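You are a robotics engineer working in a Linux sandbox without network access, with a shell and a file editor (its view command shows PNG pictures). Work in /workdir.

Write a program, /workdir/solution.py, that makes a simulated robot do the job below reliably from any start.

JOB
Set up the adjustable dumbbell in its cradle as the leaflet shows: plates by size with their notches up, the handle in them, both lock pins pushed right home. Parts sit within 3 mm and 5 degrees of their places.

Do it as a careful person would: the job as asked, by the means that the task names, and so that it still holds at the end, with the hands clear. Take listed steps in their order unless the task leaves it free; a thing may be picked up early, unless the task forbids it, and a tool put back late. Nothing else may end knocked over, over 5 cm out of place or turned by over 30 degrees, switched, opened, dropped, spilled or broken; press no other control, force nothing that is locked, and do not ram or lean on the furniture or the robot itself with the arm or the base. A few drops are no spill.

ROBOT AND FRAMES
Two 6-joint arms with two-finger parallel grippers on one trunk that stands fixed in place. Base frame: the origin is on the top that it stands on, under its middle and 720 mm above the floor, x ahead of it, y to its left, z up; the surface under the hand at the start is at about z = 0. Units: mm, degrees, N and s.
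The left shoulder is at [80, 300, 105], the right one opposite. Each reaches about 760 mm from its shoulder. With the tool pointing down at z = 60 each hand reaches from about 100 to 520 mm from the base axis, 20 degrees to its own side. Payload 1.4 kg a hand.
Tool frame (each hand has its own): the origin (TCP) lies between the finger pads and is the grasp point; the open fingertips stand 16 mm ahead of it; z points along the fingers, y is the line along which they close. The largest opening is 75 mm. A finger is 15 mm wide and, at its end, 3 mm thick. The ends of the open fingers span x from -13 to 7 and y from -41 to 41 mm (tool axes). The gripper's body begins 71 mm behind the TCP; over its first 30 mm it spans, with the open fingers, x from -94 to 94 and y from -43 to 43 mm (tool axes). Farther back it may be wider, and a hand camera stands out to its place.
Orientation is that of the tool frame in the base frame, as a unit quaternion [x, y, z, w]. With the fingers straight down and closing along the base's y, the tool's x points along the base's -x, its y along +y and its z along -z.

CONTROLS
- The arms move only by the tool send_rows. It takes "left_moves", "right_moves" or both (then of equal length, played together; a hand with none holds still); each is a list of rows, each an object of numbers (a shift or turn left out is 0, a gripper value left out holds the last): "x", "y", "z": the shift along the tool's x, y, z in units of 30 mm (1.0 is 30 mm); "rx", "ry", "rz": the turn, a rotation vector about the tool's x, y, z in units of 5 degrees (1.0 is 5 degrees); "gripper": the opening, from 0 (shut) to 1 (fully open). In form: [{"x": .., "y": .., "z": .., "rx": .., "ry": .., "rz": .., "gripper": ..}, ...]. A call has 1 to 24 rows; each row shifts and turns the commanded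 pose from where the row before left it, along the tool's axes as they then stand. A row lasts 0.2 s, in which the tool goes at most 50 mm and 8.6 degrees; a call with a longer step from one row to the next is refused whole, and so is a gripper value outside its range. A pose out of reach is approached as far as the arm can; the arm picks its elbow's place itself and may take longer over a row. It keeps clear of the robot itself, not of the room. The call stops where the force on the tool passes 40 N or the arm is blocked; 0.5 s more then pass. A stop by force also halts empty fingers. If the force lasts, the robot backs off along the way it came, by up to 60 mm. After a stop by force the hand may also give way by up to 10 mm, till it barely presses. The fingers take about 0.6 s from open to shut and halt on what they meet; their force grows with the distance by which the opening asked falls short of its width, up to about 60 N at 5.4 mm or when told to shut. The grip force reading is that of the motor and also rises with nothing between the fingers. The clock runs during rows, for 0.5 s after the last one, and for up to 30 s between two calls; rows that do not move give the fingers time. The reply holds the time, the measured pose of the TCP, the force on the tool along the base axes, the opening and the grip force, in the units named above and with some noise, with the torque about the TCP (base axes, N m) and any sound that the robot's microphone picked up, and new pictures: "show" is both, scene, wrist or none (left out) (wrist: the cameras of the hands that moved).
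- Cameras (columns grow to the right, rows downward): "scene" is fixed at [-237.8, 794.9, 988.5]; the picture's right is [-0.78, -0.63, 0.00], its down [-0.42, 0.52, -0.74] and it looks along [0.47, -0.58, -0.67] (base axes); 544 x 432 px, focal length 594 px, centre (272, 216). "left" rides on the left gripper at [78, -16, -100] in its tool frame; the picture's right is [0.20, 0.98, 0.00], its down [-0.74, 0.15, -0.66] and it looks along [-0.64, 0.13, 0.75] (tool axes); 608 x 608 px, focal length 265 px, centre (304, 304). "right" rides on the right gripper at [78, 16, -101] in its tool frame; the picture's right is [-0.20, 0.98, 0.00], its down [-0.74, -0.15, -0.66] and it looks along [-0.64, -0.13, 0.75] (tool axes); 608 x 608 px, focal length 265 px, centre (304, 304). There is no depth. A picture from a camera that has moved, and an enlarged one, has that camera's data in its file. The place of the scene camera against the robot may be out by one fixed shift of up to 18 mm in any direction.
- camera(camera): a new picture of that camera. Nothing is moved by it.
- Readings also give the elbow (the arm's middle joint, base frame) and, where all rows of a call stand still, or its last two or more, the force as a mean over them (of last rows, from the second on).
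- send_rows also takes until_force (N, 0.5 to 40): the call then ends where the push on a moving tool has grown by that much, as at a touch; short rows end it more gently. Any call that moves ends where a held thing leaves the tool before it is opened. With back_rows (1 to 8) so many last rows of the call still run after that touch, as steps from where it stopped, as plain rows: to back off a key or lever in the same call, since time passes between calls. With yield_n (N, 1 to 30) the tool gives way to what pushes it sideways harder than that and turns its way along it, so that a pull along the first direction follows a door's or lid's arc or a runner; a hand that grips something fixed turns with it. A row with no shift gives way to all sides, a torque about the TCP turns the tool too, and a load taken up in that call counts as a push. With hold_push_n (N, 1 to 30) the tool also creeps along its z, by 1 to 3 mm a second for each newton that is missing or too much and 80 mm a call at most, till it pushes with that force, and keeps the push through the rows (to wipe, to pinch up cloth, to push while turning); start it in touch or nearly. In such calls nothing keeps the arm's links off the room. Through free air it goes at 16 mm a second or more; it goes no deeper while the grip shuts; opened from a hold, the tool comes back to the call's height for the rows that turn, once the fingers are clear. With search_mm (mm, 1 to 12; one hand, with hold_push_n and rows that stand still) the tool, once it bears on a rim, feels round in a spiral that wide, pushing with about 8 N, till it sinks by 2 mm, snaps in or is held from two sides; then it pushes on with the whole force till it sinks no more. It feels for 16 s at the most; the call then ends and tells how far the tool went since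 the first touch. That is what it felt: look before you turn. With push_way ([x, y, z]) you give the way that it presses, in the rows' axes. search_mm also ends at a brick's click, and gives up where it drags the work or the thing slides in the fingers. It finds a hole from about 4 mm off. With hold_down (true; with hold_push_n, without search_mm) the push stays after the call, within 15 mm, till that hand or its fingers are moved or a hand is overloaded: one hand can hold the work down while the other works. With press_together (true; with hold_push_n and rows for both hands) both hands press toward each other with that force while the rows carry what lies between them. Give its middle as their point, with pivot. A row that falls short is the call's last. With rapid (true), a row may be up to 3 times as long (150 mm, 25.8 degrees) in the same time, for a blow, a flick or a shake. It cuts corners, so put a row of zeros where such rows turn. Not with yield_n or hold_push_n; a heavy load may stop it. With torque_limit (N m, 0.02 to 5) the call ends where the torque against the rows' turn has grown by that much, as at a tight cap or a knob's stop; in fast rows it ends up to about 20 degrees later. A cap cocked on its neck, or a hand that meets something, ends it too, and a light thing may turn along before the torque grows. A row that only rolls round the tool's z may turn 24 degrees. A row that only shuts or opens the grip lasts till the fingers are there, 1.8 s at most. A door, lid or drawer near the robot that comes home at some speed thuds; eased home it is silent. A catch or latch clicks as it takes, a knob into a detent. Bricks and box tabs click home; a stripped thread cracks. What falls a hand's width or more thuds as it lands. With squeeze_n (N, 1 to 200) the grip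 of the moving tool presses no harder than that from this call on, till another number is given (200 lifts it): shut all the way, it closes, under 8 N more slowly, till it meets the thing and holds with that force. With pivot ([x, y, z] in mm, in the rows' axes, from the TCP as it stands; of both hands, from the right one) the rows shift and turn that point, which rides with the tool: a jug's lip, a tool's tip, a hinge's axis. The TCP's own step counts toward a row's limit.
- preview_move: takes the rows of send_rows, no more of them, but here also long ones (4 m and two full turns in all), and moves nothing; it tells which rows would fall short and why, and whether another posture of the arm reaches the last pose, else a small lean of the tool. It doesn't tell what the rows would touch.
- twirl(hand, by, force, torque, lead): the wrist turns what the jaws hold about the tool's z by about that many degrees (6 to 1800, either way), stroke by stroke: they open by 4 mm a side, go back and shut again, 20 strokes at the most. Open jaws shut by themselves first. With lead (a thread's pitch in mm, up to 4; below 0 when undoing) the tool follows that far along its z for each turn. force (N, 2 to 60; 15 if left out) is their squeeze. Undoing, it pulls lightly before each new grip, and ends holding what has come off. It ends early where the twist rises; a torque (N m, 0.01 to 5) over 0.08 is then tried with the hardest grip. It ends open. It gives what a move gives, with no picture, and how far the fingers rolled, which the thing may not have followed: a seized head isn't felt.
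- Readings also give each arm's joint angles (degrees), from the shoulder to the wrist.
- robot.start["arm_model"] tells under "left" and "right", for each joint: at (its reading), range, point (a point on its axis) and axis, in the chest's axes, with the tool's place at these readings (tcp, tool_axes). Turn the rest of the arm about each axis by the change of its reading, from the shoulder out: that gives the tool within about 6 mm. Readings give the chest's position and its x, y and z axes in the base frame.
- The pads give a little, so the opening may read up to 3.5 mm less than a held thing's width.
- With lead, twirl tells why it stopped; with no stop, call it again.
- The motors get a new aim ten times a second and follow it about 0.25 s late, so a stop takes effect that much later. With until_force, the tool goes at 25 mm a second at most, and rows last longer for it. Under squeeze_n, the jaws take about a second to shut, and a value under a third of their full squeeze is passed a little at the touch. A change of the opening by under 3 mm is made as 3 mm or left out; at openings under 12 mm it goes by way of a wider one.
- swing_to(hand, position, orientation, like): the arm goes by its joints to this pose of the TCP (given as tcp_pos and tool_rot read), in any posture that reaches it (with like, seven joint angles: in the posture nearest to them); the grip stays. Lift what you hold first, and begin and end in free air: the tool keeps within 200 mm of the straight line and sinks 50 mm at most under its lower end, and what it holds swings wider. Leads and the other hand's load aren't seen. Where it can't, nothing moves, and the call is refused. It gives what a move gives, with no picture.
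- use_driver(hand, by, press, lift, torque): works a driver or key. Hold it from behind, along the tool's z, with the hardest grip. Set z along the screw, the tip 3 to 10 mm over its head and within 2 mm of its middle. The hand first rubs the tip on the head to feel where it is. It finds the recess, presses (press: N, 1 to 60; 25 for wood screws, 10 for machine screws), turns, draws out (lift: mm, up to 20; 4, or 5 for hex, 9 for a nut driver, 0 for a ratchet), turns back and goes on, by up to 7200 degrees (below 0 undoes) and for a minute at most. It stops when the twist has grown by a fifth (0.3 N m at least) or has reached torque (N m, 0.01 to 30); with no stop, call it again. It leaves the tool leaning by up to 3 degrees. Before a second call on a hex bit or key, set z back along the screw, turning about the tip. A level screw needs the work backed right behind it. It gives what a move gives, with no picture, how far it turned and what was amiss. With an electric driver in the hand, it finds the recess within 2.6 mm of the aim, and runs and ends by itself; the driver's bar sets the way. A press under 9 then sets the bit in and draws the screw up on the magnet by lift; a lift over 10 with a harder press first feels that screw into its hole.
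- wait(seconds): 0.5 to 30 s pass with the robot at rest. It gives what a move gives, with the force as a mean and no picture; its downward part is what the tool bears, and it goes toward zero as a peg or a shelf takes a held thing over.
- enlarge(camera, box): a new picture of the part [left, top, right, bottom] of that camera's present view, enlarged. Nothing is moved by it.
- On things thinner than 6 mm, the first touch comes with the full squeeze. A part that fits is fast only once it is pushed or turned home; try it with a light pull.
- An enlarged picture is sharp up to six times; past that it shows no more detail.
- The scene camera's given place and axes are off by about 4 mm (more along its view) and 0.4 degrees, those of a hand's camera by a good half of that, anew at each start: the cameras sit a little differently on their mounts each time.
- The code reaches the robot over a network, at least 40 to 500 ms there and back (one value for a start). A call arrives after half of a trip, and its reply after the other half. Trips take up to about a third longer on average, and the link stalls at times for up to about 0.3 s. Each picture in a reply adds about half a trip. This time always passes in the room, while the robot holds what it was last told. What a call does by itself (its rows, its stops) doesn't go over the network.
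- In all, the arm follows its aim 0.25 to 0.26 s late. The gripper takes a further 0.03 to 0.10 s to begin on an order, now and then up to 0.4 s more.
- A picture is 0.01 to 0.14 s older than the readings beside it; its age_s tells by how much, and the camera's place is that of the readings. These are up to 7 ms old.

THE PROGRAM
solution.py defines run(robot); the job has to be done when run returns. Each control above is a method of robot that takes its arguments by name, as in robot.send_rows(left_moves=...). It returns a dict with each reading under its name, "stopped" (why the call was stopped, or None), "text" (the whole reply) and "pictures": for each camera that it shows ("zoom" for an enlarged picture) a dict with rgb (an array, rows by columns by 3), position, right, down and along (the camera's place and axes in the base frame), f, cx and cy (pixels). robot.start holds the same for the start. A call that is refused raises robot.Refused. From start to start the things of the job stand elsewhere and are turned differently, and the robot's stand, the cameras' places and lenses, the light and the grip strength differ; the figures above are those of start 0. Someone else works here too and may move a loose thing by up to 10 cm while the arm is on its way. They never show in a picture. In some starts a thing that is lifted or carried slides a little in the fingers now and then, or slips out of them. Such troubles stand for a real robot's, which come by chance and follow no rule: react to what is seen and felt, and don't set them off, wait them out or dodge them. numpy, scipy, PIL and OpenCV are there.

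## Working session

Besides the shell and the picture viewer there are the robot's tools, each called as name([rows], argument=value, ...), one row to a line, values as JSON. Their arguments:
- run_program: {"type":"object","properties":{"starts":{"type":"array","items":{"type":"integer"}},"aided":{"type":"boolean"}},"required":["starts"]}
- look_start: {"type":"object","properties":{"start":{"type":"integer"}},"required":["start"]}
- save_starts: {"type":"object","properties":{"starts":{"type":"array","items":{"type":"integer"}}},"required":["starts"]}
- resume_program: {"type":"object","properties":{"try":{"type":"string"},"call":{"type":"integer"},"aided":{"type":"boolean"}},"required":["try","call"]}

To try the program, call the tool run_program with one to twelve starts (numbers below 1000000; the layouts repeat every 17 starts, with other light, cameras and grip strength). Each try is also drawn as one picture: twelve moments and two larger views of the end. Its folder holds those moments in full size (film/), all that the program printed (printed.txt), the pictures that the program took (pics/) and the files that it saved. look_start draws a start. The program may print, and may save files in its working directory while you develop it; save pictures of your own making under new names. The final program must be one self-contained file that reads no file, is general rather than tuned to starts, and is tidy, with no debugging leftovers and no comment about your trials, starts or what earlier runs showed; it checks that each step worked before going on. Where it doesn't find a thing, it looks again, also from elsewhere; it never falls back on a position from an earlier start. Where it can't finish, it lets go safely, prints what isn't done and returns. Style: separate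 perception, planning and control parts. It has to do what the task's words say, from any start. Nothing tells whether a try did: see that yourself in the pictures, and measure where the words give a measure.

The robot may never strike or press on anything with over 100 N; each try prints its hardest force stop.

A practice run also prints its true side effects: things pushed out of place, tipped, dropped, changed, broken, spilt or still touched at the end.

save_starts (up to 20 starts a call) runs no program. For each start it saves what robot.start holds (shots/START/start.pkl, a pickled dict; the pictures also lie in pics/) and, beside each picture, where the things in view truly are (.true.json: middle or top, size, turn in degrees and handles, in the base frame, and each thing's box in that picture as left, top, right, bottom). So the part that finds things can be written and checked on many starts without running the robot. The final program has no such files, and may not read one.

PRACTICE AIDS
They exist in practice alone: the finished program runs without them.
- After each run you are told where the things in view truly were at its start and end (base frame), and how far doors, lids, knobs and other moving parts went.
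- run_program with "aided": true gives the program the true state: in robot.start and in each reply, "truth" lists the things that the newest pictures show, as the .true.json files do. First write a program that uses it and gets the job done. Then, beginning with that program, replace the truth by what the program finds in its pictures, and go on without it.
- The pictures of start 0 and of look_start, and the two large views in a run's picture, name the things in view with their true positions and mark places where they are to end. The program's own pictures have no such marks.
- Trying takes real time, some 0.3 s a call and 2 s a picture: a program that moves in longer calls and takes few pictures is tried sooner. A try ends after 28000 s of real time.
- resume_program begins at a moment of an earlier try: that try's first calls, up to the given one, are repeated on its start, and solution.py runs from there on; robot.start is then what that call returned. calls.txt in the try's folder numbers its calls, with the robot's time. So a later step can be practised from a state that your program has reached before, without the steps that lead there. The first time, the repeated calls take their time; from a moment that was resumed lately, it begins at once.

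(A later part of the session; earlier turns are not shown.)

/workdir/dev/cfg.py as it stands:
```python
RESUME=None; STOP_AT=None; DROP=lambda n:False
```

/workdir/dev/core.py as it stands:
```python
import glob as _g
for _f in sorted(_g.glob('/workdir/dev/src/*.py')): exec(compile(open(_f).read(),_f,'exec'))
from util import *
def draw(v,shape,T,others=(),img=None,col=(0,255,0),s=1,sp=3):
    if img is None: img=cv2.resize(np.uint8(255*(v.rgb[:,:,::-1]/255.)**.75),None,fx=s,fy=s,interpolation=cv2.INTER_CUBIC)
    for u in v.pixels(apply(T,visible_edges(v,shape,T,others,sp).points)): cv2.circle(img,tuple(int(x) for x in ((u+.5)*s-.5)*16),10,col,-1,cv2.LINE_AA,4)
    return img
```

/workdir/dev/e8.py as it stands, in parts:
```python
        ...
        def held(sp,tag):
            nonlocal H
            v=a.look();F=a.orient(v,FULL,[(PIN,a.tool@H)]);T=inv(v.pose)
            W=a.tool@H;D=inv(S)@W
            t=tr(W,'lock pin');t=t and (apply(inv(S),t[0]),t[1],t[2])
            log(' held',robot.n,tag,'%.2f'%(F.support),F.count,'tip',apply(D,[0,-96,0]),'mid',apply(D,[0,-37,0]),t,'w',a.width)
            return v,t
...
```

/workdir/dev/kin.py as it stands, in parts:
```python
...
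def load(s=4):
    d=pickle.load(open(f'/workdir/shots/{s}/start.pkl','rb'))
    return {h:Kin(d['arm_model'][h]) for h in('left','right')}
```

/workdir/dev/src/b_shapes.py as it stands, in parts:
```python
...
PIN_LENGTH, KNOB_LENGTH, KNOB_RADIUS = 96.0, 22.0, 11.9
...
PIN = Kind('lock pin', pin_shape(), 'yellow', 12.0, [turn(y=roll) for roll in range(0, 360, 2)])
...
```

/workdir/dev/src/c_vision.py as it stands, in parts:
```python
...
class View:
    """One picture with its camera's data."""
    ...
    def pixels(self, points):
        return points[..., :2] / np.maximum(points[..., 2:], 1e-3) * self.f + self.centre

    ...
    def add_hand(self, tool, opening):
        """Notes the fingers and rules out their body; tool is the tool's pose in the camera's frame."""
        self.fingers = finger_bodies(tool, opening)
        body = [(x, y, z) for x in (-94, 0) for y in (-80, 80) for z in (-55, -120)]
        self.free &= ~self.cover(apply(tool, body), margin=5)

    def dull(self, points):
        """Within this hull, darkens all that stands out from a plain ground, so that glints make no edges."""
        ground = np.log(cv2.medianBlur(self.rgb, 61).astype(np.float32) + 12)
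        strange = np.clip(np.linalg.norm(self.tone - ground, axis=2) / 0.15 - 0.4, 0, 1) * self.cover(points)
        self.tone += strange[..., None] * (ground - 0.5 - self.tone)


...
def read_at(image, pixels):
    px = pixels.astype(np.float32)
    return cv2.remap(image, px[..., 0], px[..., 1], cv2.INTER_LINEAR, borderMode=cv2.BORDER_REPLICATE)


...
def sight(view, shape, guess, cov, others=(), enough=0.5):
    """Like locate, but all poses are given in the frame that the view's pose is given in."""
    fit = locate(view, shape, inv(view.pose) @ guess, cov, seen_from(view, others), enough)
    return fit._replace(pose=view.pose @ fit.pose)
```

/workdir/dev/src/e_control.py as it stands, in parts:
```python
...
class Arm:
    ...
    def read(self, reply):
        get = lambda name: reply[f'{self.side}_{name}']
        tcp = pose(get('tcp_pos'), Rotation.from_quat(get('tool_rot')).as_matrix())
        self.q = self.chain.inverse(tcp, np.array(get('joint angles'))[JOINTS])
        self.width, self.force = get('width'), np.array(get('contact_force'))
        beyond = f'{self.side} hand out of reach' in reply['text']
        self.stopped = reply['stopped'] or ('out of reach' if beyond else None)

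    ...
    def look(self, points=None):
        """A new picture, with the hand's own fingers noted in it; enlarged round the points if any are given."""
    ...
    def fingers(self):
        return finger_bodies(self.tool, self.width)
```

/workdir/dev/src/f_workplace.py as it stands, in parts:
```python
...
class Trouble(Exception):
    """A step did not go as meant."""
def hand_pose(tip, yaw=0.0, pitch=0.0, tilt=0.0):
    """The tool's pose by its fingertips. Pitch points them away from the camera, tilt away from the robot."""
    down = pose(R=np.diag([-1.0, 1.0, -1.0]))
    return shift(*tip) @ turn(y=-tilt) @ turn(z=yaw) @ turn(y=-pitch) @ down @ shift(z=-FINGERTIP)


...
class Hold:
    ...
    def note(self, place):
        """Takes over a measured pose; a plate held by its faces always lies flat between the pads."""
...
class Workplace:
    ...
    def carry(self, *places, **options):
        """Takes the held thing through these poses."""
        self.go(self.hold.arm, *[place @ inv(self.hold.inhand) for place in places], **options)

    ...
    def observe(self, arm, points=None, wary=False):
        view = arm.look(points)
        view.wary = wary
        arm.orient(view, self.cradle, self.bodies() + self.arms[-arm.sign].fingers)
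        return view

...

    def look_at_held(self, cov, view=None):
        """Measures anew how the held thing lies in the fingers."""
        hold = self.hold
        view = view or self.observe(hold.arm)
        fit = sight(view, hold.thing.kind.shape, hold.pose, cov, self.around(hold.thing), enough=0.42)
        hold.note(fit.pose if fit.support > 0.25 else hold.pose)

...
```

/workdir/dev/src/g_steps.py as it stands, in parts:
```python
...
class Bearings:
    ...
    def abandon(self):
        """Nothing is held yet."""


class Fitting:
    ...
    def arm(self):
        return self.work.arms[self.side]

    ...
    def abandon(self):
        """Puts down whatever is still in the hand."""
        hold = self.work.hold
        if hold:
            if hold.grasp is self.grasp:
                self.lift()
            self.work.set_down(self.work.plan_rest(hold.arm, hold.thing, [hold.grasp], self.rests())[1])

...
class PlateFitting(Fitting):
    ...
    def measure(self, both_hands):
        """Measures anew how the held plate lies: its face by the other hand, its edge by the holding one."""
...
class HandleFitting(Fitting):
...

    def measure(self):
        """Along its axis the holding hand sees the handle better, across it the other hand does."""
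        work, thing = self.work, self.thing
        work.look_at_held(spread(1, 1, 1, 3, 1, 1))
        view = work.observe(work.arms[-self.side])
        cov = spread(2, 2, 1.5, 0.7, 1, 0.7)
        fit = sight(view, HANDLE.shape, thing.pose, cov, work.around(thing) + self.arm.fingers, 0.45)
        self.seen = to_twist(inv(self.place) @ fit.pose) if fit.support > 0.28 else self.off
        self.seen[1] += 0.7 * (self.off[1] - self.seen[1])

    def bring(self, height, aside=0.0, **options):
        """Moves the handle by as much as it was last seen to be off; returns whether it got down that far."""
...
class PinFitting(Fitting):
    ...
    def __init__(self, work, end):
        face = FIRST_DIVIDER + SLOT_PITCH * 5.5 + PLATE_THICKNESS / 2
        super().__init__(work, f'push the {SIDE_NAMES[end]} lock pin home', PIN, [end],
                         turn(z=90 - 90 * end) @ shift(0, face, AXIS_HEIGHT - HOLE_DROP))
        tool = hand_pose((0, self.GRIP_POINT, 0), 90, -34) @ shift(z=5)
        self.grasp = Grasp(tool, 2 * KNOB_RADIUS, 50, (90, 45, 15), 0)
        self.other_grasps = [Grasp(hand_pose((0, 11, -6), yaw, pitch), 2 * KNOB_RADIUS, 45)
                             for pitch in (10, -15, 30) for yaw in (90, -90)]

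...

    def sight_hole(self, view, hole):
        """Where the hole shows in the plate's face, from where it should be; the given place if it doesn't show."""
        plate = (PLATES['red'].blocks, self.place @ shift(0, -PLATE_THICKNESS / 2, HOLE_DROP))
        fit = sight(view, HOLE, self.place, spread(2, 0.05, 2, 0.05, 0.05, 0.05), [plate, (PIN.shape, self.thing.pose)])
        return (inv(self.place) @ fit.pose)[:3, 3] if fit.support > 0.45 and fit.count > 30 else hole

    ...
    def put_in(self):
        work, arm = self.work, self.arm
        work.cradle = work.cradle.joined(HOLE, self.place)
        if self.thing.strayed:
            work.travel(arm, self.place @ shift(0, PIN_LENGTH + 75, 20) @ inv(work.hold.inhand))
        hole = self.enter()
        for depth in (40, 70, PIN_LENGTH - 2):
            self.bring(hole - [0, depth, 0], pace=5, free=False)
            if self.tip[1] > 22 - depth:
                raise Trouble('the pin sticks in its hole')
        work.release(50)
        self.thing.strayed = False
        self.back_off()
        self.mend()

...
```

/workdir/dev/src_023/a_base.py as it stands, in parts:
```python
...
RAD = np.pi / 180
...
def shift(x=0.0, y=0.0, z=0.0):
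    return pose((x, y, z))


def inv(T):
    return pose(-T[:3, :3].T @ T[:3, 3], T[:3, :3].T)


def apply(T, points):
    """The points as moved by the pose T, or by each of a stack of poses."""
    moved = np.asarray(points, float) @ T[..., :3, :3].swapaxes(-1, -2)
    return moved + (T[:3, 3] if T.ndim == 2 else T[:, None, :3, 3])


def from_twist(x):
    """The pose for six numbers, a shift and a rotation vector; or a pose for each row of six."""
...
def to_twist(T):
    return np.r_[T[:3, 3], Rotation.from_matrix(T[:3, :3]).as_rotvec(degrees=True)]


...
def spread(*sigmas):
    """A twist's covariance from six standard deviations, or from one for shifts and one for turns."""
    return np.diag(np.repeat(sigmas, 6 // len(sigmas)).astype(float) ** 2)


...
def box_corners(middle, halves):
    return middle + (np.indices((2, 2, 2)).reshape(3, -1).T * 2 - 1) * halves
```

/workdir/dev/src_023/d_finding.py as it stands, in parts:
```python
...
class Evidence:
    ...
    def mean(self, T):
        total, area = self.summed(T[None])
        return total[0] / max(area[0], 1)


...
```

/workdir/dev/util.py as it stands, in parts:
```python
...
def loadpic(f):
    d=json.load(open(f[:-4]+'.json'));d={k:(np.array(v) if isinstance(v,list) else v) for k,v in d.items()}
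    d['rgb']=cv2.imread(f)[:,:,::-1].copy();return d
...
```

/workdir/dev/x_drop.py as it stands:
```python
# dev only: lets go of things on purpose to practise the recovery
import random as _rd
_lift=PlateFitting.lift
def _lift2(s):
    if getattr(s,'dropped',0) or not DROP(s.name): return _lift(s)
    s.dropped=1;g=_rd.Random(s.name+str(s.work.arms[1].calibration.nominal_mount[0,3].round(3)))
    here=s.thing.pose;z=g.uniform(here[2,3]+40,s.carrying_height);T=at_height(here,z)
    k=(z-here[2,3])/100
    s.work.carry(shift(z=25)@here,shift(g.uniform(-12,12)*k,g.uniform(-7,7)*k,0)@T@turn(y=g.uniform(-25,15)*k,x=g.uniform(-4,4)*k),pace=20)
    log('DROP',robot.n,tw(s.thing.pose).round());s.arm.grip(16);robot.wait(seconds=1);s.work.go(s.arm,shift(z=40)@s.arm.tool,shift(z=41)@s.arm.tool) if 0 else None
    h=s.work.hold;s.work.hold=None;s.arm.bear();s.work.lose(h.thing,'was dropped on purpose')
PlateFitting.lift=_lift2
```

```bash
cd /workdir/dev; export OMP_NUM_THREADS=1 OPENBLAS_NUM_THREADS=1; cat >> src/c_vision.py <<'P'


def sight_swing(view, guess, axis, tip):
    """The pose, swung about the x axis through a point, that puts the tip where a dark rod ends in the picture."""
    swings = np.arange(20, -20, -0.1)
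    poses = guess @ shift(*axis) @ from_twist(np.outer(swings, [0, 0, 0, 1, 0, 0])) @ inv(shift(*axis))
    tones = read_at(view.tone, view.pixels(apply(inv(view.pose) @ poses, [tip]))).mean(2)[:, 0]
    return poses[np.cumsum(np.percentile(tones, 90) - 0.25 - tones).argmax()]
P
cat > t_piv.py <<'P'
from show import *
ims=[]
for run,ns,side in(('023_start203',(428,444,459,471,484),'left'),('023_start203',(573,),'left'),('023_start203',(613,),'right'),('023_start201',(390,),'left'),('023_start201',(431,),'right'),('023_start202',(474,),'right')):
    b=[b for b in pickle.load(open('bench.pkl','rb')) if b['run']=='024_start203' and b['side']==side][-1];M=b['M']
    G=hand_pose((0,15.5,0),90,-34)@shift(z=5);H=inv(G);pads=shift(y=15.5)
    for n in ns:
        v=View(loadpic(f'../runs/{run}/pics/{n}_{side}.png'));v.pose=M;v.add_hand(inv(M),22.6)
        v.dull(apply(inv(v.pose)@H,box_corners((0,-65,0),(14,57,0))));o=[]
        for cov in (spread(2,3,3,1.5,.1,1.5),spread(1,.5),):
            f=sight(v,PIN.shape,H,cov,enough=.42);H=f.pose;o.append('%.2f %s'%(f.support,apply(G@H,[0,-96,0]).round(1)))
            H=sight_swing(v,H,(0,15.5,0),(0,-96,1.6));o.append(str(apply(G@H,[0,-96,0]).round(1)))
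        print(run,n,*o,to_twist(G@H).round(1))
        im=draw(v,PIN.shape,inv(M)@H,s=3,sp=1.5);u=v.pixels(apply(inv(M)@H,[0,-96,0]))*3;ims.append(im[:300,int(u[0])-100:int(u[0])+100])
cv2.imwrite('/tmp/a.png',np.vstack([np.hstack(ims[:5]),np.hstack(ims[5:])]))
P
python3 -W ignore t_piv.py
```

```text
023_start203 428 0.86 [  2.3 -95.4  -0.6] [  2.2 -93.8  17.8] 0.60 [  3.8 -94.1  17.8] [  3.8 -92.8  24.3] [  1.4   0.7   2.7 -13.   -0.    1.4]
023_start203 444 0.63 [  1.1 -93.6  22.7] [  1.1 -95.8  10. ] 0.79 [ -0.1 -95.4  10. ] [ -0.1 -95.6   8.6] [ 0.1 -0.1 -0.9 -5.7 -0.2 -0.1]
023_start203 459 0.86 [ -0.9 -95.   12.7] [ -0.9 -95.   13.1] 0.86 [ -0.9 -94.8  13.1] [ -0.9 -94.7  13.3] [ 0.4  0.5  1.2 -7.2 -0.2 -0.7]
023_start203 471 0.75 [ -2.6 -93.3  16.4] [ -2.6 -91.3  27.1] 0.70 [ -1.4 -91.6  26.8] [ -1.4 -90.7  30.6] [  0.7   1.9   5.3 -15.3  -0.   -1.2]
023_start203 484 0.74 [ -2.7 -91.6  32.9] [ -2.7 -89.8  38.9] 0.74 [ -2.  -90.1  38.8] [ -2.  -89.6  40.5] [  0.6   0.7   8.  -19.8   0.   -1.6]
023_start203 573 0.72 [  0.1 -95.6  -0. ] [  0.1 -95.4  -6.6] 0.77 [ -0.6 -95.3  -6.4] [ -0.6 -95.3  -6.4] [ 0.   0.6 -0.7  3.4  0.  -0.4]
023_start203 613 0.88 [ -1.4 -95.8  -1.9] [ -1.4 -95.8  -2.1] 0.88 [ -1.4 -95.8  -2. ] [ -1.4 -95.8  -2.2] [-0.7  0.2 -1.   0.7 -0.  -0.4]
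023_start201 390 0.83 [  2.4 -93.9  -0.7] [  2.4 -93.5   9.2] 0.71 [  3.3 -94.    8.9] [  3.3 -93.7  12. ] [ 2.4  1.7  1.  -6.6  0.   0.5]
023_start201 431 0.86 [  2.5 -95.1  -1.2] [  2.5 -95.1  -1.2] 0.86 [  2.6 -95.2  -1.3] [  2.6 -95.2  -1.3] [ 1.1  0.8 -0.5  0.4 -0.   0.9]
023_start202 474 0.75 [  1.6 -94.9   0.9] [  1.6 -94.9   1.1] 0.75 [  1.5 -94.9   0.9] [  1.5 -94.9   1.1] [ 2.   1.1  1.  -0.1 -0.  -0.3]
```

View /tmp/a.png

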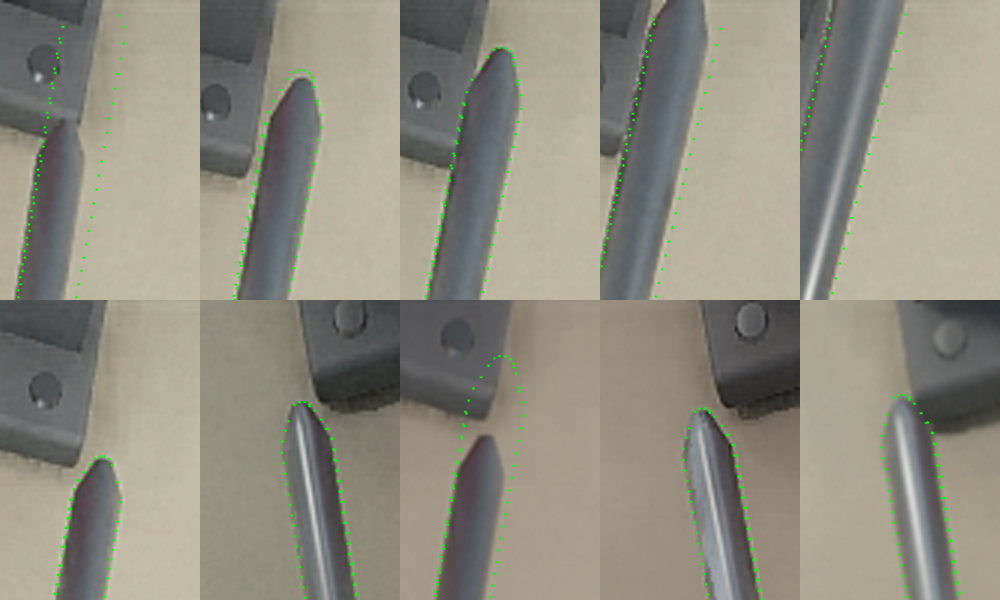

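```bash
cd /workdir/dev; export OMP_NUM_THREADS=1 OPENBLAS_NUM_THREADS=1; python3 - <<'P'
def sub(p,a,b):
    s=open(p).read();assert s.count(a)==1,(p,a,s.count(a));open(p,'w').write(s.replace(a,b))
p='src/g_steps.py';s=open(p).read()
a=s.index("    def measure(self):\n        \"\"\"Takes the pin over the bare bench");b=s.index("    def sight_hole(")
s=s[:a]+'''    def measure(self):
        """Takes the pin over the bare bench, where its outline shows well, and measures how it is held."""
        hold = self.work.hold
        self.work.carry(self.bare_spot, pace=15)
        fit = sight_held_pin(self.arm.look(), hold.pose, self.GRIP_POINT)
        hold.note(fit.pose if fit.support > 0.25 else hold.pose)
        if abs((self.grasp.pose @ hold.inhand)[2, 1]) > np.sin(8 * RAD):
            self.abandon()
            raise Trouble('the pin has turned in the fingers')

'''+s[b:]
open(p,'w').write(s)
sub(p,"""        tool = hand_pose((0, self.GRIP_POINT""","""        self.bare_spot = self.place @ shift(-70 * end, PIN_LENGTH + 76, 8)
        tool = hand_pose((0, self.GRIP_POINT""")
sub(p,"self.place @ shift(0, PIN_LENGTH + 75, 20) @ inv(work.hold.inhand)","shift(z=20) @ self.bare_spot @ inv(work.hold.inhand)")
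p='src/c_vision.py';s=open(p).read()
s=s[:s.index("def sight_swing(")]+'''def sight_held_pin(view, guess, grip_point):
    """Fits a pin over the bare bench. It may have swung in the fingers, which shows by where its shaft ends."""
    swings = from_twist(np.outer(np.arange(20, -20, -0.1), [0, 0, 0, 1, 0, 0]))

    def swung(T):
        poses = T @ shift(y=grip_point) @ swings @ shift(y=-grip_point)
        tones = read_at(view.tone, view.pixels(apply(inv(view.pose) @ poses, [(0, -PIN_LENGTH, 1.6)]))).mean(2)
        return poses[np.cumsum(np.percentile(tones, 90) - 0.25 - tones).argmax()]

    view.dull(apply(inv(view.pose) @ guess, box_corners((0, -65, 0), (14, 57, 0))))
    first = sight(view, PIN.shape, guess, spread(2, 3, 3, 1.5, 0.1, 1.5), enough=0.42)
    second = sight(view, PIN.shape, swung(first.pose), spread(1, 0.5), enough=0)
    return second._replace(pose=swung(second.pose)) if second.support > first.support - 0.05 else first
'''
open(p,'w').write(s)
sub('src/f_workplace.py','''    def look_at_held(self, cov, view=None):
        """Measures anew how the held thing lies in the fingers."""
        hold = self.hold
        view = view or self.observe(hold.arm)
''','''    def look_at_held(self, cov):
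        """Measures anew how the held thing lies in the fingers."""
        hold = self.hold
        view = self.observe(hold.arm)
''')
P
awk 'length>120 {print FILENAME": "FNR}' src/*.py; grep "== push the left" ../runs/024*/log.txt ../runs/020*/log.txt; ./mk.sh "('024_start206',$(grep -m1 '== push the left' ../runs/024_start206/log.txt | sed 's/.*call \([0-9]*\).*/\1/'))"; cat cfg.py
```

```text
../runs/024_start202/log.txt:== push the left lock pin home call 338 t None real 741
../runs/024_start203/log.txt:== push the left lock pin home call 360 t None real 754
../runs/024_start205/log.txt:== push the left lock pin home call 341 t None real 864
../runs/024_start206/log.txt:== push the left lock pin home call 330 t None real 800
../runs/020_start104/log.txt:== push the left lock pin home call 352 t None real 809
../runs/020_start108/log.txt:== push the left lock pin home call 419 t None real 899
RESUME=('024_start206',330); STOP_AT=None; DROP=lambda n:False
```

```bash
cd /workdir/dev && ls -la . src && cat mk.sh build.sh && wc -l src/*.py
```

```text
.:
total 12176
drwxr-xr-x 6 agent agent    4096 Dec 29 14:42 .
drwxr-xr-x 7 agent agent    4096 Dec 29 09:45 ..
-rw-r--r-- 1 agent agent    1134 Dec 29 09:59 an3.py
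-rw-r--r-- 1 agent agent   70347 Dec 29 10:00 an3_006_start13.pkl
-rw-r--r-- 1 agent agent   70347 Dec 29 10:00 an3_006_start7.pkl
-rw-r--r-- 1 agent agent   70347 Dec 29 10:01 an3_006_start9.pkl
-rw-r--r-- 1 agent agent     574 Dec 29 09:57 an3b.py
-rw-r--r-- 1 agent agent    3280 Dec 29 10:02 an3c.py
-rw-r--r-- 1 agent agent    1250 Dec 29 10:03 an3d.py
-rw-r--r-- 1 agent agent    1611 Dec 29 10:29 an4.py
-rw-r--r-- 1 agent agent 8501602 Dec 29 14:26 bench.pkl
-rw-r--r-- 1 agent agent    1377 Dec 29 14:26 bench.py
-rwxr-xr-x 1 agent agent     388 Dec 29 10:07 build.sh
-rw-r--r-- 1 agent agent      63 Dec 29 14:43 cfg.py
-rw-r--r-- 1 agent agent     624 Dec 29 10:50 cls.py
-rw-r--r-- 1 agent agent 1608848 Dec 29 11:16 colours.pkl
-rw-r--r-- 1 agent agent    1280 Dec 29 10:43 common.py
-rw-r--r-- 1 agent agent     486 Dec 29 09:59 core.py
-rw-r--r-- 1 agent agent    2559 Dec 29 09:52 cr0.pkl
-rw-r--r-- 1 agent agent    3184 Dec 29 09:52 cr1.pkl
-rw-r--r-- 1 agent agent    3980 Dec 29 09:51 cr1.py
-rw-r--r-- 1 agent agent    3476 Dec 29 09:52 cradle_cal.py
-rw-r--r-- 1 agent agent    1898 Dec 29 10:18 dbg.py
-rw-r--r-- 1 agent agent     931 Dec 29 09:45 e1.py
-rw-r--r-- 1 agent agent    1765 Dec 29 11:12 e10.py
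-rw-r--r-- 1 agent agent    1513 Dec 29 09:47 e2.py
-rw-r--r-- 1 agent agent    1027 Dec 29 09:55 e3.py
-rw-r--r-- 1 agent agent    2810 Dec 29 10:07 e4.py
-rw-r--r-- 1 agent agent    4655 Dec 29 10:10 e5.py
-rw-r--r-- 1 agent agent    3390 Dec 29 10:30 e6.py
-rw-r--r-- 1 agent agent    2393 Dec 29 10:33 e7.py
-rw-r--r-- 1 agent agent    2856 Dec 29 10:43 e8.py
-rw-r--r-- 1 agent agent    1370 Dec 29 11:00 e9.py
-rw-r--r-- 1 agent agent     962 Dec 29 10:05 fing.py
-rw-r--r-- 1 agent agent 1820444 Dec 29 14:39 fr.pkl
-rw-r--r-- 1 agent agent    1273 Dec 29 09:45 kin.py
-rwxr-xr-x 1 agent agent     223 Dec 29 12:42 mk.sh
-rw-r--r-- 1 agent agent    1271 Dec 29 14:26 mkbench.py
-rw-r--r-- 1 agent agent    1303 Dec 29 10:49 pinfit.py
-rw-r--r-- 1 agent agent    1137 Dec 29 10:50 pinfit2.py
-rw-r--r-- 1 agent agent     517 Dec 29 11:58 raw.py
-rw-r--r-- 1 agent agent    1068 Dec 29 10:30 reach.py
-rw-r--r-- 1 agent agent    2023 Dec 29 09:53 rect.py
-rw-r--r-- 1 agent agent    2032 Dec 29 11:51 show.py
drwxr-xr-x 2 agent agent    4096 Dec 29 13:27 src
drwxr-xr-x 2 agent agent    4096 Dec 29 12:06 src_018
drwxr-xr-x 2 agent agent    4096 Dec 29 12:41 src_019
drwxr-xr-x 2 agent agent    4096 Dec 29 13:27 src_023
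-rw-r--r-- 1 agent agent    1292 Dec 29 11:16 sv.py
-rw-r--r-- 1 agent agent     500 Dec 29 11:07 t1.py
-rw-r--r-- 1 agent agent    1543 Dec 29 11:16 t_col.py
-rw-r--r-- 1 agent agent     295 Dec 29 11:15 t_cr.py
-rw-r--r-- 1 agent agent     369 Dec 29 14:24 t_end.py
-rw-r--r-- 1 agent agent     639 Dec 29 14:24 t_end2.py
-rw-r--r-- 1 agent agent    1102 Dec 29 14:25 t_end3.py
-rw-r--r-- 1 agent agent    1109 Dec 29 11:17 t_find.py
-rw-r--r-- 1 agent agent    1970 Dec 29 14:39 t_fr.py
-rw-r--r-- 1 agent agent     576 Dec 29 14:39 t_fr2.py
-rw-r--r-- 1 agent agent    1155 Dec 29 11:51 t_own.py
-rw-r--r-- 1 agent agent    1351 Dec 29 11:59 t_own2.py
-rw-r--r-- 1 agent agent    1323 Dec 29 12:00 t_own3.py
-rw-r--r-- 1 agent agent     873 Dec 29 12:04 t_own4.py
-rw-r--r-- 1 agent agent     382 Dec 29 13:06 t_pin.py
-rw-r--r-- 1 agent agent    1651 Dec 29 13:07 t_pin2.py
-rw-r--r-- 1 agent agent    1171 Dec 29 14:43 t_piv.py
-rw-r--r-- 1 agent agent    1930 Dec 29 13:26 t_plan.py
-rw-r--r-- 1 agent agent     766 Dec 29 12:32 t_rack.py
-rw-r--r-- 1 agent agent    2637 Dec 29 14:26 t_w.py
-rw-r--r-- 1 agent agent    1987 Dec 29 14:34 t_w2.py
-rw-r--r-- 1 agent agent    1055 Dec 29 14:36 t_w3.py
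-rw-r--r-- 1 agent agent    1915 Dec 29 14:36 t_w4.py
-rw-r--r-- 1 agent agent    1308 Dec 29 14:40 t_w5.py
-rw-r--r-- 1 agent agent    5871 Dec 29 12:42 trace.py
-rw-r--r-- 1 agent agent     511 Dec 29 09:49 util.py
-rw-r--r-- 1 agent agent    5054 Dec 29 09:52 vis0.py
-rw-r--r-- 1 agent agent     823 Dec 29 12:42 x_drop.py
-rw-r--r-- 1 agent agent     100 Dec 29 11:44 x_order.py
-rw-r--r-- 1 agent agent     563 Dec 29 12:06 x_stats.py
-rw-r--r-- 1 agent agent    2339 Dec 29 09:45 xlib.py

src:
total 108
drwxr-xr-x 2 agent agent  4096 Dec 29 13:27 .
drwxr-xr-x 6 agent agent  4096 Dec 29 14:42 ..
-rw-r--r-- 1 agent agent  2654 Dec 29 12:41 a_base.py
-rw-r--r-- 1 agent agent 11058 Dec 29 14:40 b_shapes.py
-rw-r--r-- 1 agent agent 12594 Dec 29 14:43 c_vision.py
-rw-r--r-- 1 agent agent 11067 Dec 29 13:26 d_finding.py
-rw-r--r-- 1 agent agent 13961 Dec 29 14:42 e_control.py
-rw-r--r-- 1 agent agent 15611 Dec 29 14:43 f_workplace.py
-rw-r--r-- 1 agent agent 20836 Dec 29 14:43 g_steps.py
#!/bin/bash
# mk.sh [resume tuple] [stop lambda] [drop lambda] [extra files]
cd /workdir/dev; echo "RESUME=${1:-None}; STOP_AT=${2:-None}; DROP=${3:-lambda n:False}" > cfg.py; ./build.sh dbg.py cfg.py x_drop.py $4 trace.py
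#!/bin/bash
cd /workdir/dev
python3 - "$@" <<'P'
import sys,glob
fs=sorted(glob.glob('src/*.py'))
skip=[a[1:] for a in sys.argv[1:] if a.startswith('-')]
fs=[f for f in fs if not any(s in f for s in skip)]+[a for a in sys.argv[1:] if not a.startswith('-')]
s='\n\n\n'.join(open(f).read().strip('\n') for f in fs)+'\n'
compile(s,'solution.py','exec');open('../solution.py','w').write(s)
P
   93 src/a_base.py
  224 src/b_shapes.py
  236 src/c_vision.py
  208 src/d_finding.py
  281 src/e_control.py
  319 src/f_workplace.py
  458 src/g_steps.py
 1819 total
```

```bash
cd /workdir/dev && cat src/g_steps.py
```

```text
# ---------------------------------------------------------------------------------------------
# Planning: the job's steps. Each one looks before it acts and checks what it has done; after a
# Trouble it is called again, and goes on from the state that things are in.
# ---------------------------------------------------------------------------------------------

PLATE_TOPS = AXIS_HEIGHT + max(PLATE_RADIUS.values())
ATTEMPTS = 8
FREE_SPOTS = [(-10, 265), (-20, 330), (-130, 160)]       # beside the cradle's left end; the right one mirrors them


class Bearings:
    """Finds the cradle and calibrates an arm by several views of it."""

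    def __init__(self, work, side):
        self.work, self.side, self.name = work, side, f'find the cradle with the {SIDE_NAMES[side]} hand'

    def carry_out(self):
        work = self.work
        arm = work.use(self.side)
        for lookout in FIRST_LOOKOUTS:
            arm.calibration.restart(np.eye(4))
            work.travel(arm, lookout_pose(lookout, self.side), FULL_OPENING)
            if self.recognise(arm) and self.calibrate(arm):
                return
        arm.calibration.restart(np.eye(4))
        work.busy.discard(arm)
        raise Trouble('the cradle was not found')

    def recognise(self, arm):
        view = arm.look()
        for guess in likely_poses(Evidence(view, CRADLE, []), WORK_AREA[::3], 2):
            arm.calibration.restart(CRADLE.plainest(guess))
            arm.place_view(view)
            if arm.orient(view, CRADLE.shape, least=0.42):
                return True
        return False

    def calibrate(self, arm):
        good = 0
        for lookout in [((-20, 60, 115), -20, 15), ((-20, 110, 145), -80, 20), ((20, 140, 145), 15, 20)]:
            self.work.go(arm, lookout_pose(lookout, self.side))
            good += arm.orient(arm.look(), CRADLE.shape, least=0.4)
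        return good >= 2

    def abandon(self):
        """Nothing is held yet."""


class Fitting:
    """One part's way to its place. A subclass tells how it is grasped, lifted, put in, looked at and mended."""

    def __init__(self, work, name, kind, sides, place):
        self.work, self.name, self.kind, self.sides, self.place = work, name, kind, sides, place
        self.side, self.thing, self.rest = sides[0], None, None

    @property
    def arm(self):
        return self.work.arms[self.side]

    @property
    def off(self):
        """How far the thing is from its place, as a twist."""
        return to_twist(inv(self.place) @ self.thing.pose)

    def is_in(self):
        return (np.abs(self.off) < self.MENDABLE).all()

    def carry_out(self):
        work = self.work
        if work.hold and work.hold.grasp is not self.grasp:
            work.set_down(self.rest)
        if work.lost:
            work.search()
        if self.thing not in work.loose:
            self.thing = work.find(self.kind, self.sides, self.LOOKOUT)
        if not work.hold and not self.is_in():
            self.fetch()
        if work.hold:
            self.lift()
            self.put_in()
        self.check()

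    def fetch(self):
        """Takes the thing in the usual grasp; one that lies wrong for that is first put right."""
        work, thing = self.work, self.thing
        arm = work.use(self.side)
        for _ in range(3):
            if not thing.strayed or thing.pose[2, 2] > 0.975 and work.room(arm, thing, self.grasp, thing.pose) > -2:
                return work.pick(arm, thing, self.grasp)
            grasp, self.rest = work.plan_regrasp(arm, thing, self.other_grasps, self.rests())
            work.pick(arm, thing, grasp)
            work.set_down(self.rest)
        raise Trouble(f'the {self.kind.name} still lies wrong')

    def check(self):
        """Mends what is off, then counts the thing as part of the cradle."""
        work, thing = self.work, self.thing
        for _ in range(4):
            fit = self.inspect()
            thing.pose = fit.pose
            if fit.support < 0.25 or not self.is_in():
                work.lose(thing, 'does not show at its place')
            if (np.abs(self.off) < self.TOLERANCE).all():
                work.loose.remove(thing)
                work.cradle = work.cradle.joined(self.kind.shape, self.place)
                return
            self.mend()
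        raise Trouble(f'the {self.kind.name} does not sit right')

    def abandon(self):
        """Puts down whatever is still in the hand."""
        hold = self.work.hold
        if hold:
            if hold.grasp is self.grasp:
                self.lift()
            self.work.set_down(self.work.plan_rest(hold.arm, hold.thing, [hold.grasp], self.rests())[1])

    def on_free_spots(self, height, turns):
        return [shift(x, self.side * y, height) @ T for x, y in FREE_SPOTS for T in turns]


class PlateFitting(Fitting):
    LOOKOUT = 'behind'
    TOLERANCE, MENDABLE = [3, 3, 3, 4, 3.5, 4], [9, 5, 9, 8, 22, 8]

    def __init__(self, work, colour, end, slot):
        name = f'seat a {colour} plate in slot {slot + 1} of the {SIDE_NAMES[end]} end'
        place = shift(0, end * (FIRST_DIVIDER + SLOT_PITCH * (slot + 0.5)), AXIS_HEIGHT)
        super().__init__(work, name, PLATES[colour], [end], place)
        self.radius = radius = PLATE_RADIUS[colour]
        self.grasp = Grasp(hand_pose((-19, 0, radius - 12), 0, 20), PLATE_THICKNESS, 27, (137 - 2 * radius, 20), 0)
        # The fingers must stay above the outer neighbour, so the plate drops the last bit by itself.
        self.drop = 2 if slot == 5 else 8 if slot == SLOTS[colour][0] else 14

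    @cached_property
    def other_grasps(self):
        """By the faces, anywhere round the rim; or across one prong, with a finger in the notch."""
        radius, prong = self.radius, self.radius - NOTCH_HALF
        faces = [Grasp(turn(y=angle) @ hand_pose((0, 0, radius - 16), yaw, pitch), PLATE_THICKNESS, opening)
                 for opening, pitch, yaw, angle in product((27, 19), (10, -15, 35), (0, 180), range(45, 360, 45))]
        prongs = []
        for lean, way, face, side in product((35, 20, 0, 55, 72, 88, -20), (1, -1), EITHER_WAY, (1, -1)):
            tip = side * (radius - prong / 2), -0.2 * radius, 7 * abs(np.sin(lean * RAD)) - 4.5
            place = face @ turn(x=-90) @ hand_pose(tip, 90 * way, way * lean)
            prongs.append(Grasp(place, prong, prong + (14 if lean < 60 else 9)))
        return faces + prongs

    def rests(self):
        """Best notch up; else ever nearer to that, or flat with the notch towards the robot."""
        yaws = [turn(z=yaw) @ way for yaw in (0, 25, -25) for way in EITHER_WAY]
        upright = [self.on_free_spots(self.radius, [yaw @ turn(y=roll * sign) for yaw in yaws for sign in {1, -1}])
                   for roll in (0, 45, 90)]
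        flat = [turn(z=yaw) @ turn(x=90) @ way for yaw in (-90, -135, -45) for way in EITHER_WAY]
        return upright + [self.on_free_spots(PLATE_THICKNESS / 2, flat)]

    def sight_face(self):
        """The plate over its end of the cradle, as the other hand sees it."""
        work, thing = self.work, self.thing
        view = work.observe(work.arms[-self.side], box_corners((0, thing.pose[1, 3], 90), (110, 40, 100)))
        cov = spread(6, 0.7, 6, 0.3, 10, 0.3)
        return sight(view, self.kind.shape, thing.pose, cov, work.around(thing) + self.arm.fingers)

    def measure(self, both_hands):
        """Measures anew how the held plate lies: its face by the other hand, its edge by the holding one."""
        work, hold = self.work, self.work.hold
        face = self.sight_face() if both_hands else None
        view = work.observe(self.arm, np.r_[box_corners((0, hold.pose[1, 3], DIVIDER_TOP), (58, 30, 0)),
                                            box_corners(hold.pose[:3, 3], (40, 8, 40))])
        slack = 0.7
        if face:
            hold.note(face.pose if face.support > 0.3 else hold.pose)
            slack = 0.7 if face.support > 0.3 else 3
        cov = spread(slack, 1.5, slack, 0.2, slack, 0.2)
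        fit = sight(view, self.kind.shape, hold.pose, cov, work.around(self.thing), 0.4)
        if fit.support > 0.22:
            self.arm.calibration.learn_pad_plane(apply(inv(view.pose), fit.pose[:3, 3]))
        hold.note(fit.pose if fit.support > 0.22 else hold.pose)

    def bring(self, height, aside, both_hands=False, **options):
        """Aims the plate at a pose over its place; returns by how much it misses that."""
        self.work.carry(shift(0, aside, height) @ self.place, **options)
        self.measure(both_hands)
        return self.off - [0, aside, height, 0, 0, 0]

    @property
    def carrying_height(self):
        return PLATE_TOPS + 10 + 1.05 * self.radius

    def lift(self):
        here = self.thing.pose
        self.work.carry(shift(z=25) @ here, at_height(levelled(here), self.carrying_height), pace=20)

    def put_in(self):
        work, place, arm = self.work, self.place, self.arm
        hover = DIVIDER_TOP + self.radius - AXIS_HEIGHT + 8
        work.carry(at_height(shift(y=-4 * self.side) @ place, self.carrying_height) @ turn(y=-12))
        work.carry(shift(0, -4 * self.side, hover + 14) @ place, pace=15)
        self.measure(both_hands=True)
        for aside in (0, 0, 2, -2, 4, -4):
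            for k in range(4):
                off = self.bring(hover - 2 * k, aside, pace=6)
                if abs(off[0]) < 2.5 and abs(off[1]) < 0.7:
                    break
            if self.bring(self.drop, aside, both_hands=True, pace=5, free=False)[2] < 4.5:
                break
            work.carry(shift(0, aside, hover + 8) @ place, pace=8)
        else:
            raise Trouble(f'the {self.kind.name} does not go into its slot')
        work.release(16)
        self.thing.pose, self.thing.strayed = place, False
        work.go(arm, at_height(arm.tool, 150), pace=15)

    def inspect(self):
        return self.sight_face()

    def mend(self):
        """Rolls a plate that hangs askew in its seat back, with the shut fingertips in its notch."""
        work, arm = self.work, self.arm
        x, _, z = apply(self.thing.pose, [0, 0, self.radius - 9])

        def tip(x, height):
            return hand_pose((x, self.place[1, 3], z + height), 0, 15)
        work.travel(arm, tip(x, 30), 0)
        for height in (14, 0):
            work.observe(arm)
            work.go(arm, tip(x, height), pace=5, free=height > 0)
        work.go(arm, tip(-3.5 * np.sign(x), 0), pace=3, free=False)
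        work.go(arm, tip(0, 0), tip(0, 40), pace=6)


class HandleFitting(Fitting):
    LOOKOUT = 'middle'
    TOLERANCE, MENDABLE = [3, 3, 3.5, 3, 4, 3], [5, 5, 5, 4, 6, 4]
    CARRYING_HEIGHT = PLATE_TOPS + COLLAR_RADIUS + 15

    def __init__(self, work):
        super().__init__(work, 'lay the handle in the plates', HANDLE, [RIGHT, LEFT], shift(z=AXIS_HEIGHT))
        self.other_grasps = [Grasp(hand_pose((0, 0, 0), yaw, 8, tilt) @ shift(z=FINGERTIP - 3), 28, 60)
                             for tilt in (0, 20, -20) for yaw in (90, -90)]
        self.grasp, self.seen = None, None

    def rests(self):
        return [[shift(x, 0, COLLAR_RADIUS) @ way for x in (-140, -170) for way in EITHER_WAY]]

    def fetch(self):
        self.side = LEFT if (inv(self.work.arms[RIGHT].calibration.base) @ self.thing.pose)[1, 3] > 70 else RIGHT
        self.grasp = Grasp(hand_pose((0, 0, 0), -90 * self.side, 8, 16) @ shift(z=FINGERTIP - 3), 28, 60, (100, 50), 0)
        super().fetch()

    def lift(self):
        self.work.carry(at_height(levelled(self.thing.pose), self.CARRYING_HEIGHT), pace=12)

    def measure(self):
        """Along its axis the holding hand sees the handle better, across it the other hand does."""
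        work, thing = self.work, self.thing
        work.look_at_held(spread(1, 1, 1, 3, 1, 1))
        view = work.observe(work.arms[-self.side])
        cov = spread(2, 2, 1.5, 0.7, 1, 0.7)
        fit = sight(view, HANDLE.shape, thing.pose, cov, work.around(thing) + self.arm.fingers, 0.45)
        self.seen = to_twist(inv(self.place) @ fit.pose) if fit.support > 0.28 else self.off
        self.seen[1] += 0.7 * (self.off[1] - self.seen[1])

    def bring(self, height, aside=0.0, **options):
        """Moves the handle by as much as it was last seen to be off; returns whether it got down that far."""
        correction = shift(0, aside, height) @ self.place @ inv(self.place @ from_twist(self.seen))
        self.work.go(self.arm, correction @ self.arm.tool, **options)
        self.measure()
        return self.seen[2] < height + 4.5

    def steer(self, height, across, along, aside=0.0):
        for k in (3, 2, 1, 0):
            if not self.bring(height + k, aside, pace=6) and self.seen[2] > height + 10:
                return False
            if abs(self.seen[0]) + abs(self.seen[5]) * RAD * 160 < across and abs(self.seen[1] - aside) < along:
                break
        return True

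    def put_in(self):
        work, arm = self.work, self.arm
        work.look_at_held(spread(2, 2, 2, 3, 3, 2))
        work.travel(work.arms[-self.side], hand_pose((0, -self.side * 235, 215), 90 * self.side, 35, 18), FULL_OPENING)
        work.carry(at_height(self.place, self.CARRYING_HEIGHT), pace=15)
        self.measure()
        if not (self.steer(98, 4, 1.2) and self.steer(78, 4, 2) and self.steer(64, 1.8, 2)):
            raise Trouble('the handle does not pass the plates')
        for aside in (0, 0, 0, 1, -1, 2, -2):
            if not self.steer(28, 3, 0.7, aside):
                raise Trouble('the handle does not go into the notches')
            if self.bring(10, aside, pace=5, free=False):
                break
        else:
            raise Trouble('the handle does not go down between the dividers')
        self.bring(-4, pace=5, free=False)
        if self.seen[2] > 4:
            raise Trouble('the handle does not go down into its seats')
        work.release(45)
        self.thing.pose, self.thing.strayed = self.place, False
        work.go(arm, shift(z=100) @ arm.tool, pace=15)

    def inspect(self):
        view = self.work.observe(self.arm)
        return sight(view, HANDLE.shape, self.place, spread(2, 1, 3, 1, 3, 1), self.work.around(self.thing))

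    def mend(self):
        self.fetch()
        self.lift()
        self.put_in()


class PinFitting(Fitting):
    LOOKOUT = 'before'
    TOLERANCE, MENDABLE = [3, 2.2, 3, 5, 180, 5], [6, PIN_LENGTH + 20, 6, 8, 180, 8]
    GRIP_POINT, PUSH = 15.5, 14.0

    def __init__(self, work, end):
        face = FIRST_DIVIDER + SLOT_PITCH * 5.5 + PLATE_THICKNESS / 2
        super().__init__(work, f'push the {SIDE_NAMES[end]} lock pin home', PIN, [end],
                         turn(z=90 - 90 * end) @ shift(0, face, AXIS_HEIGHT - HOLE_DROP))
        self.bare_spot = self.place @ shift(-70 * end, PIN_LENGTH + 76, 8)
        tool = hand_pose((0, self.GRIP_POINT, 0), 90, -34) @ shift(z=5)
        self.grasp = Grasp(tool, 2 * KNOB_RADIUS, 50, (90, 45, 15), 0)
        self.other_grasps = [Grasp(hand_pose((0, 11, -6), yaw, pitch), 2 * KNOB_RADIUS, 45)
                             for pitch in (10, -15, 30) for yaw in (90, -90)]

    def rests(self):
        yaws = [turn(z=90 - 90 * self.side + yaw) for yaw in (0, 25, -25, 90, -90)]
        return [[shift(x, self.side * y, KNOB_RADIUS) @ yaw for x, y in ((-10, 330), (-180, 300)) for yaw in group]
                for group in (yaws[:3], yaws[3:])]

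    def lift(self):
        if self.is_in():
            self.work.carry(self.place @ shift(y=PIN_LENGTH + 25), pace=6, free=False)
        self.work.carry(shift(z=48) @ levelled(self.thing.pose), pace=10)

    @property
    def tip(self):
        """Where the pin's tip is from the mouth of its hole."""
        return apply(inv(self.place) @ self.thing.pose, [0, -PIN_LENGTH, 0])

    def observe(self):
        """The cradle's ends may lie in shadow, so the picture is read warily."""
        return self.work.observe(self.arm, wary=True)

    def measure(self):
        """Takes the pin over the bare bench, where its outline shows well, and measures how it is held."""
        hold = self.work.hold
        self.work.carry(self.bare_spot, pace=15)
        fit = sight_held_pin(self.arm.look(), hold.pose, self.GRIP_POINT)
        hold.note(fit.pose if fit.support > 0.25 else hold.pose)
        if abs((self.grasp.pose @ hold.inhand)[2, 1]) > np.sin(8 * RAD):
            self.abandon()
            raise Trouble('the pin has turned in the fingers')

    def sight_hole(self, view, hole):
        """Where the hole shows in the plate's face, from where it should be; the given place if it doesn't show."""
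        plate = (PLATES['red'].blocks, self.place @ shift(0, -PLATE_THICKNESS / 2, HOLE_DROP))
        fit = sight(view, HOLE, self.place, spread(2, 0.05, 2, 0.05, 0.05, 0.05), [plate, (PIN.shape, self.thing.pose)])
        return (inv(self.place) @ fit.pose)[:3, 3] if fit.support > 0.45 and fit.count > 30 else hole

    def bring(self, *tips, **options):
        """Takes the tip through these points, given from the mouth of the hole, and looks."""
        self.work.carry(*[self.place @ shift(x, y + PIN_LENGTH, z) for x, y, z in tips], **options)
        return self.observe()

    def enter(self):
        """Puts the tip into the hole and returns the hole's place.

        One camera can't tell well how far off the tip is, so it comes along the line of sight, where that
        doesn't matter. Each try has a run-up, since the joints are steadiest when they keep their direction.
        """
        hole = np.zeros(3)
        for _ in range(4):
            self.measure()
            self.bring((0, 15, 22), pace=12)
            view = self.bring((0, 12, 0), pace=6)
            hole = self.sight_hole(view, hole)
            line = (inv(self.place) @ view.pose)[:3, 3] - self.tip
            line /= line[1]
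            for _ in range(6):
                self.bring(hole + 20 * line, pace=8, free=False)
                hole = self.sight_hole(self.bring(hole + 6 * line, pace=4), hole)
                if np.linalg.norm(self.tip - hole - self.tip[1] * line) < 1.3:
                    break
            self.bring(hole - 2.5 * line, hole - [0, 10, 0], pace=3, free=False)
            if self.tip[1] < -6:
                return hole
            self.bring(hole + [0, 20, 0], pace=8)
        raise Trouble('the pin does not find its hole')

    def put_in(self):
        work, arm = self.work, self.arm
        work.cradle = work.cradle.joined(HOLE, self.place)
        if self.thing.strayed:
            work.travel(arm, shift(z=20) @ self.bare_spot @ inv(work.hold.inhand))
        hole = self.enter()
        for depth in (40, 70, PIN_LENGTH - 2):
            self.bring(hole - [0, depth, 0], pace=5, free=False)
            if self.tip[1] > 22 - depth:
                raise Trouble('the pin sticks in its hole')
        work.release(50)
        self.thing.strayed = False
        self.back_off()
        self.mend()

    def back_off(self):
        tool = self.arm.tool
        self.work.go(self.arm, shift(y=self.side * 20) @ tool, shift(0, self.side * 45, 12) @ tool, pace=6)

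    def inspect(self):
        cov = spread(0.7, 4, 0.7, 0.5, 0.1, 0.5)
        return sight(self.observe(), PIN.shape, self.thing.pose, cov, self.work.around(self.thing))

    def mend(self):
        """Pushes the pin right home, with the shut fingertips on its knob."""
        work, arm = self.work, self.arm

        def tip(gap):
            return self.place @ hand_pose((0, KNOB_LENGTH + 6 + gap, -4), 90, -34)
        arm.grip(0)
        work.go(arm, tip(self.off[1] + 12), pace=8)
        self.observe()
        work.go(arm, tip(0), pace=4, free=False)
        arm.bear((0, 0, FINGERTIP), (0, self.side * self.PUSH, 0))
        try:
            work.go(arm, tip(0), pace=4, free=False)
        finally:
            arm.bear()
        self.thing.pose = self.place
        self.back_off()


def job_steps(work):
    """The leaflet's steps, in their order."""
    bearings = [Bearings(work, side) for side in SIDE_NAMES]
    plates = [PlateFitting(work, colour, end, slot)
              for colour in PLATES for end in SIDE_NAMES for slot in SLOTS[colour]]
    return [*bearings, *plates, HandleFitting(work), *[PinFitting(work, end) for end in SIDE_NAMES]]


def attempt(robot, action):
    for _ in range(ATTEMPTS):
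        try:
            action()
            return True
        except (Trouble, robot.Refused) as trouble:
            print(f'Trouble: {trouble}.')
    return False


def run(robot):
    work = Workplace(robot)
    steps = job_steps(work)
    while steps and attempt(robot, steps[0].carry_out):
        steps.pop(0)
    if steps:
        attempt(robot, steps[0].abandon)
    attempt(robot, work.clear_hands)
    print('Not done: ' + '; '.join(step.name for step in steps) + '.' if steps else 'The dumbbell is set up.')
```

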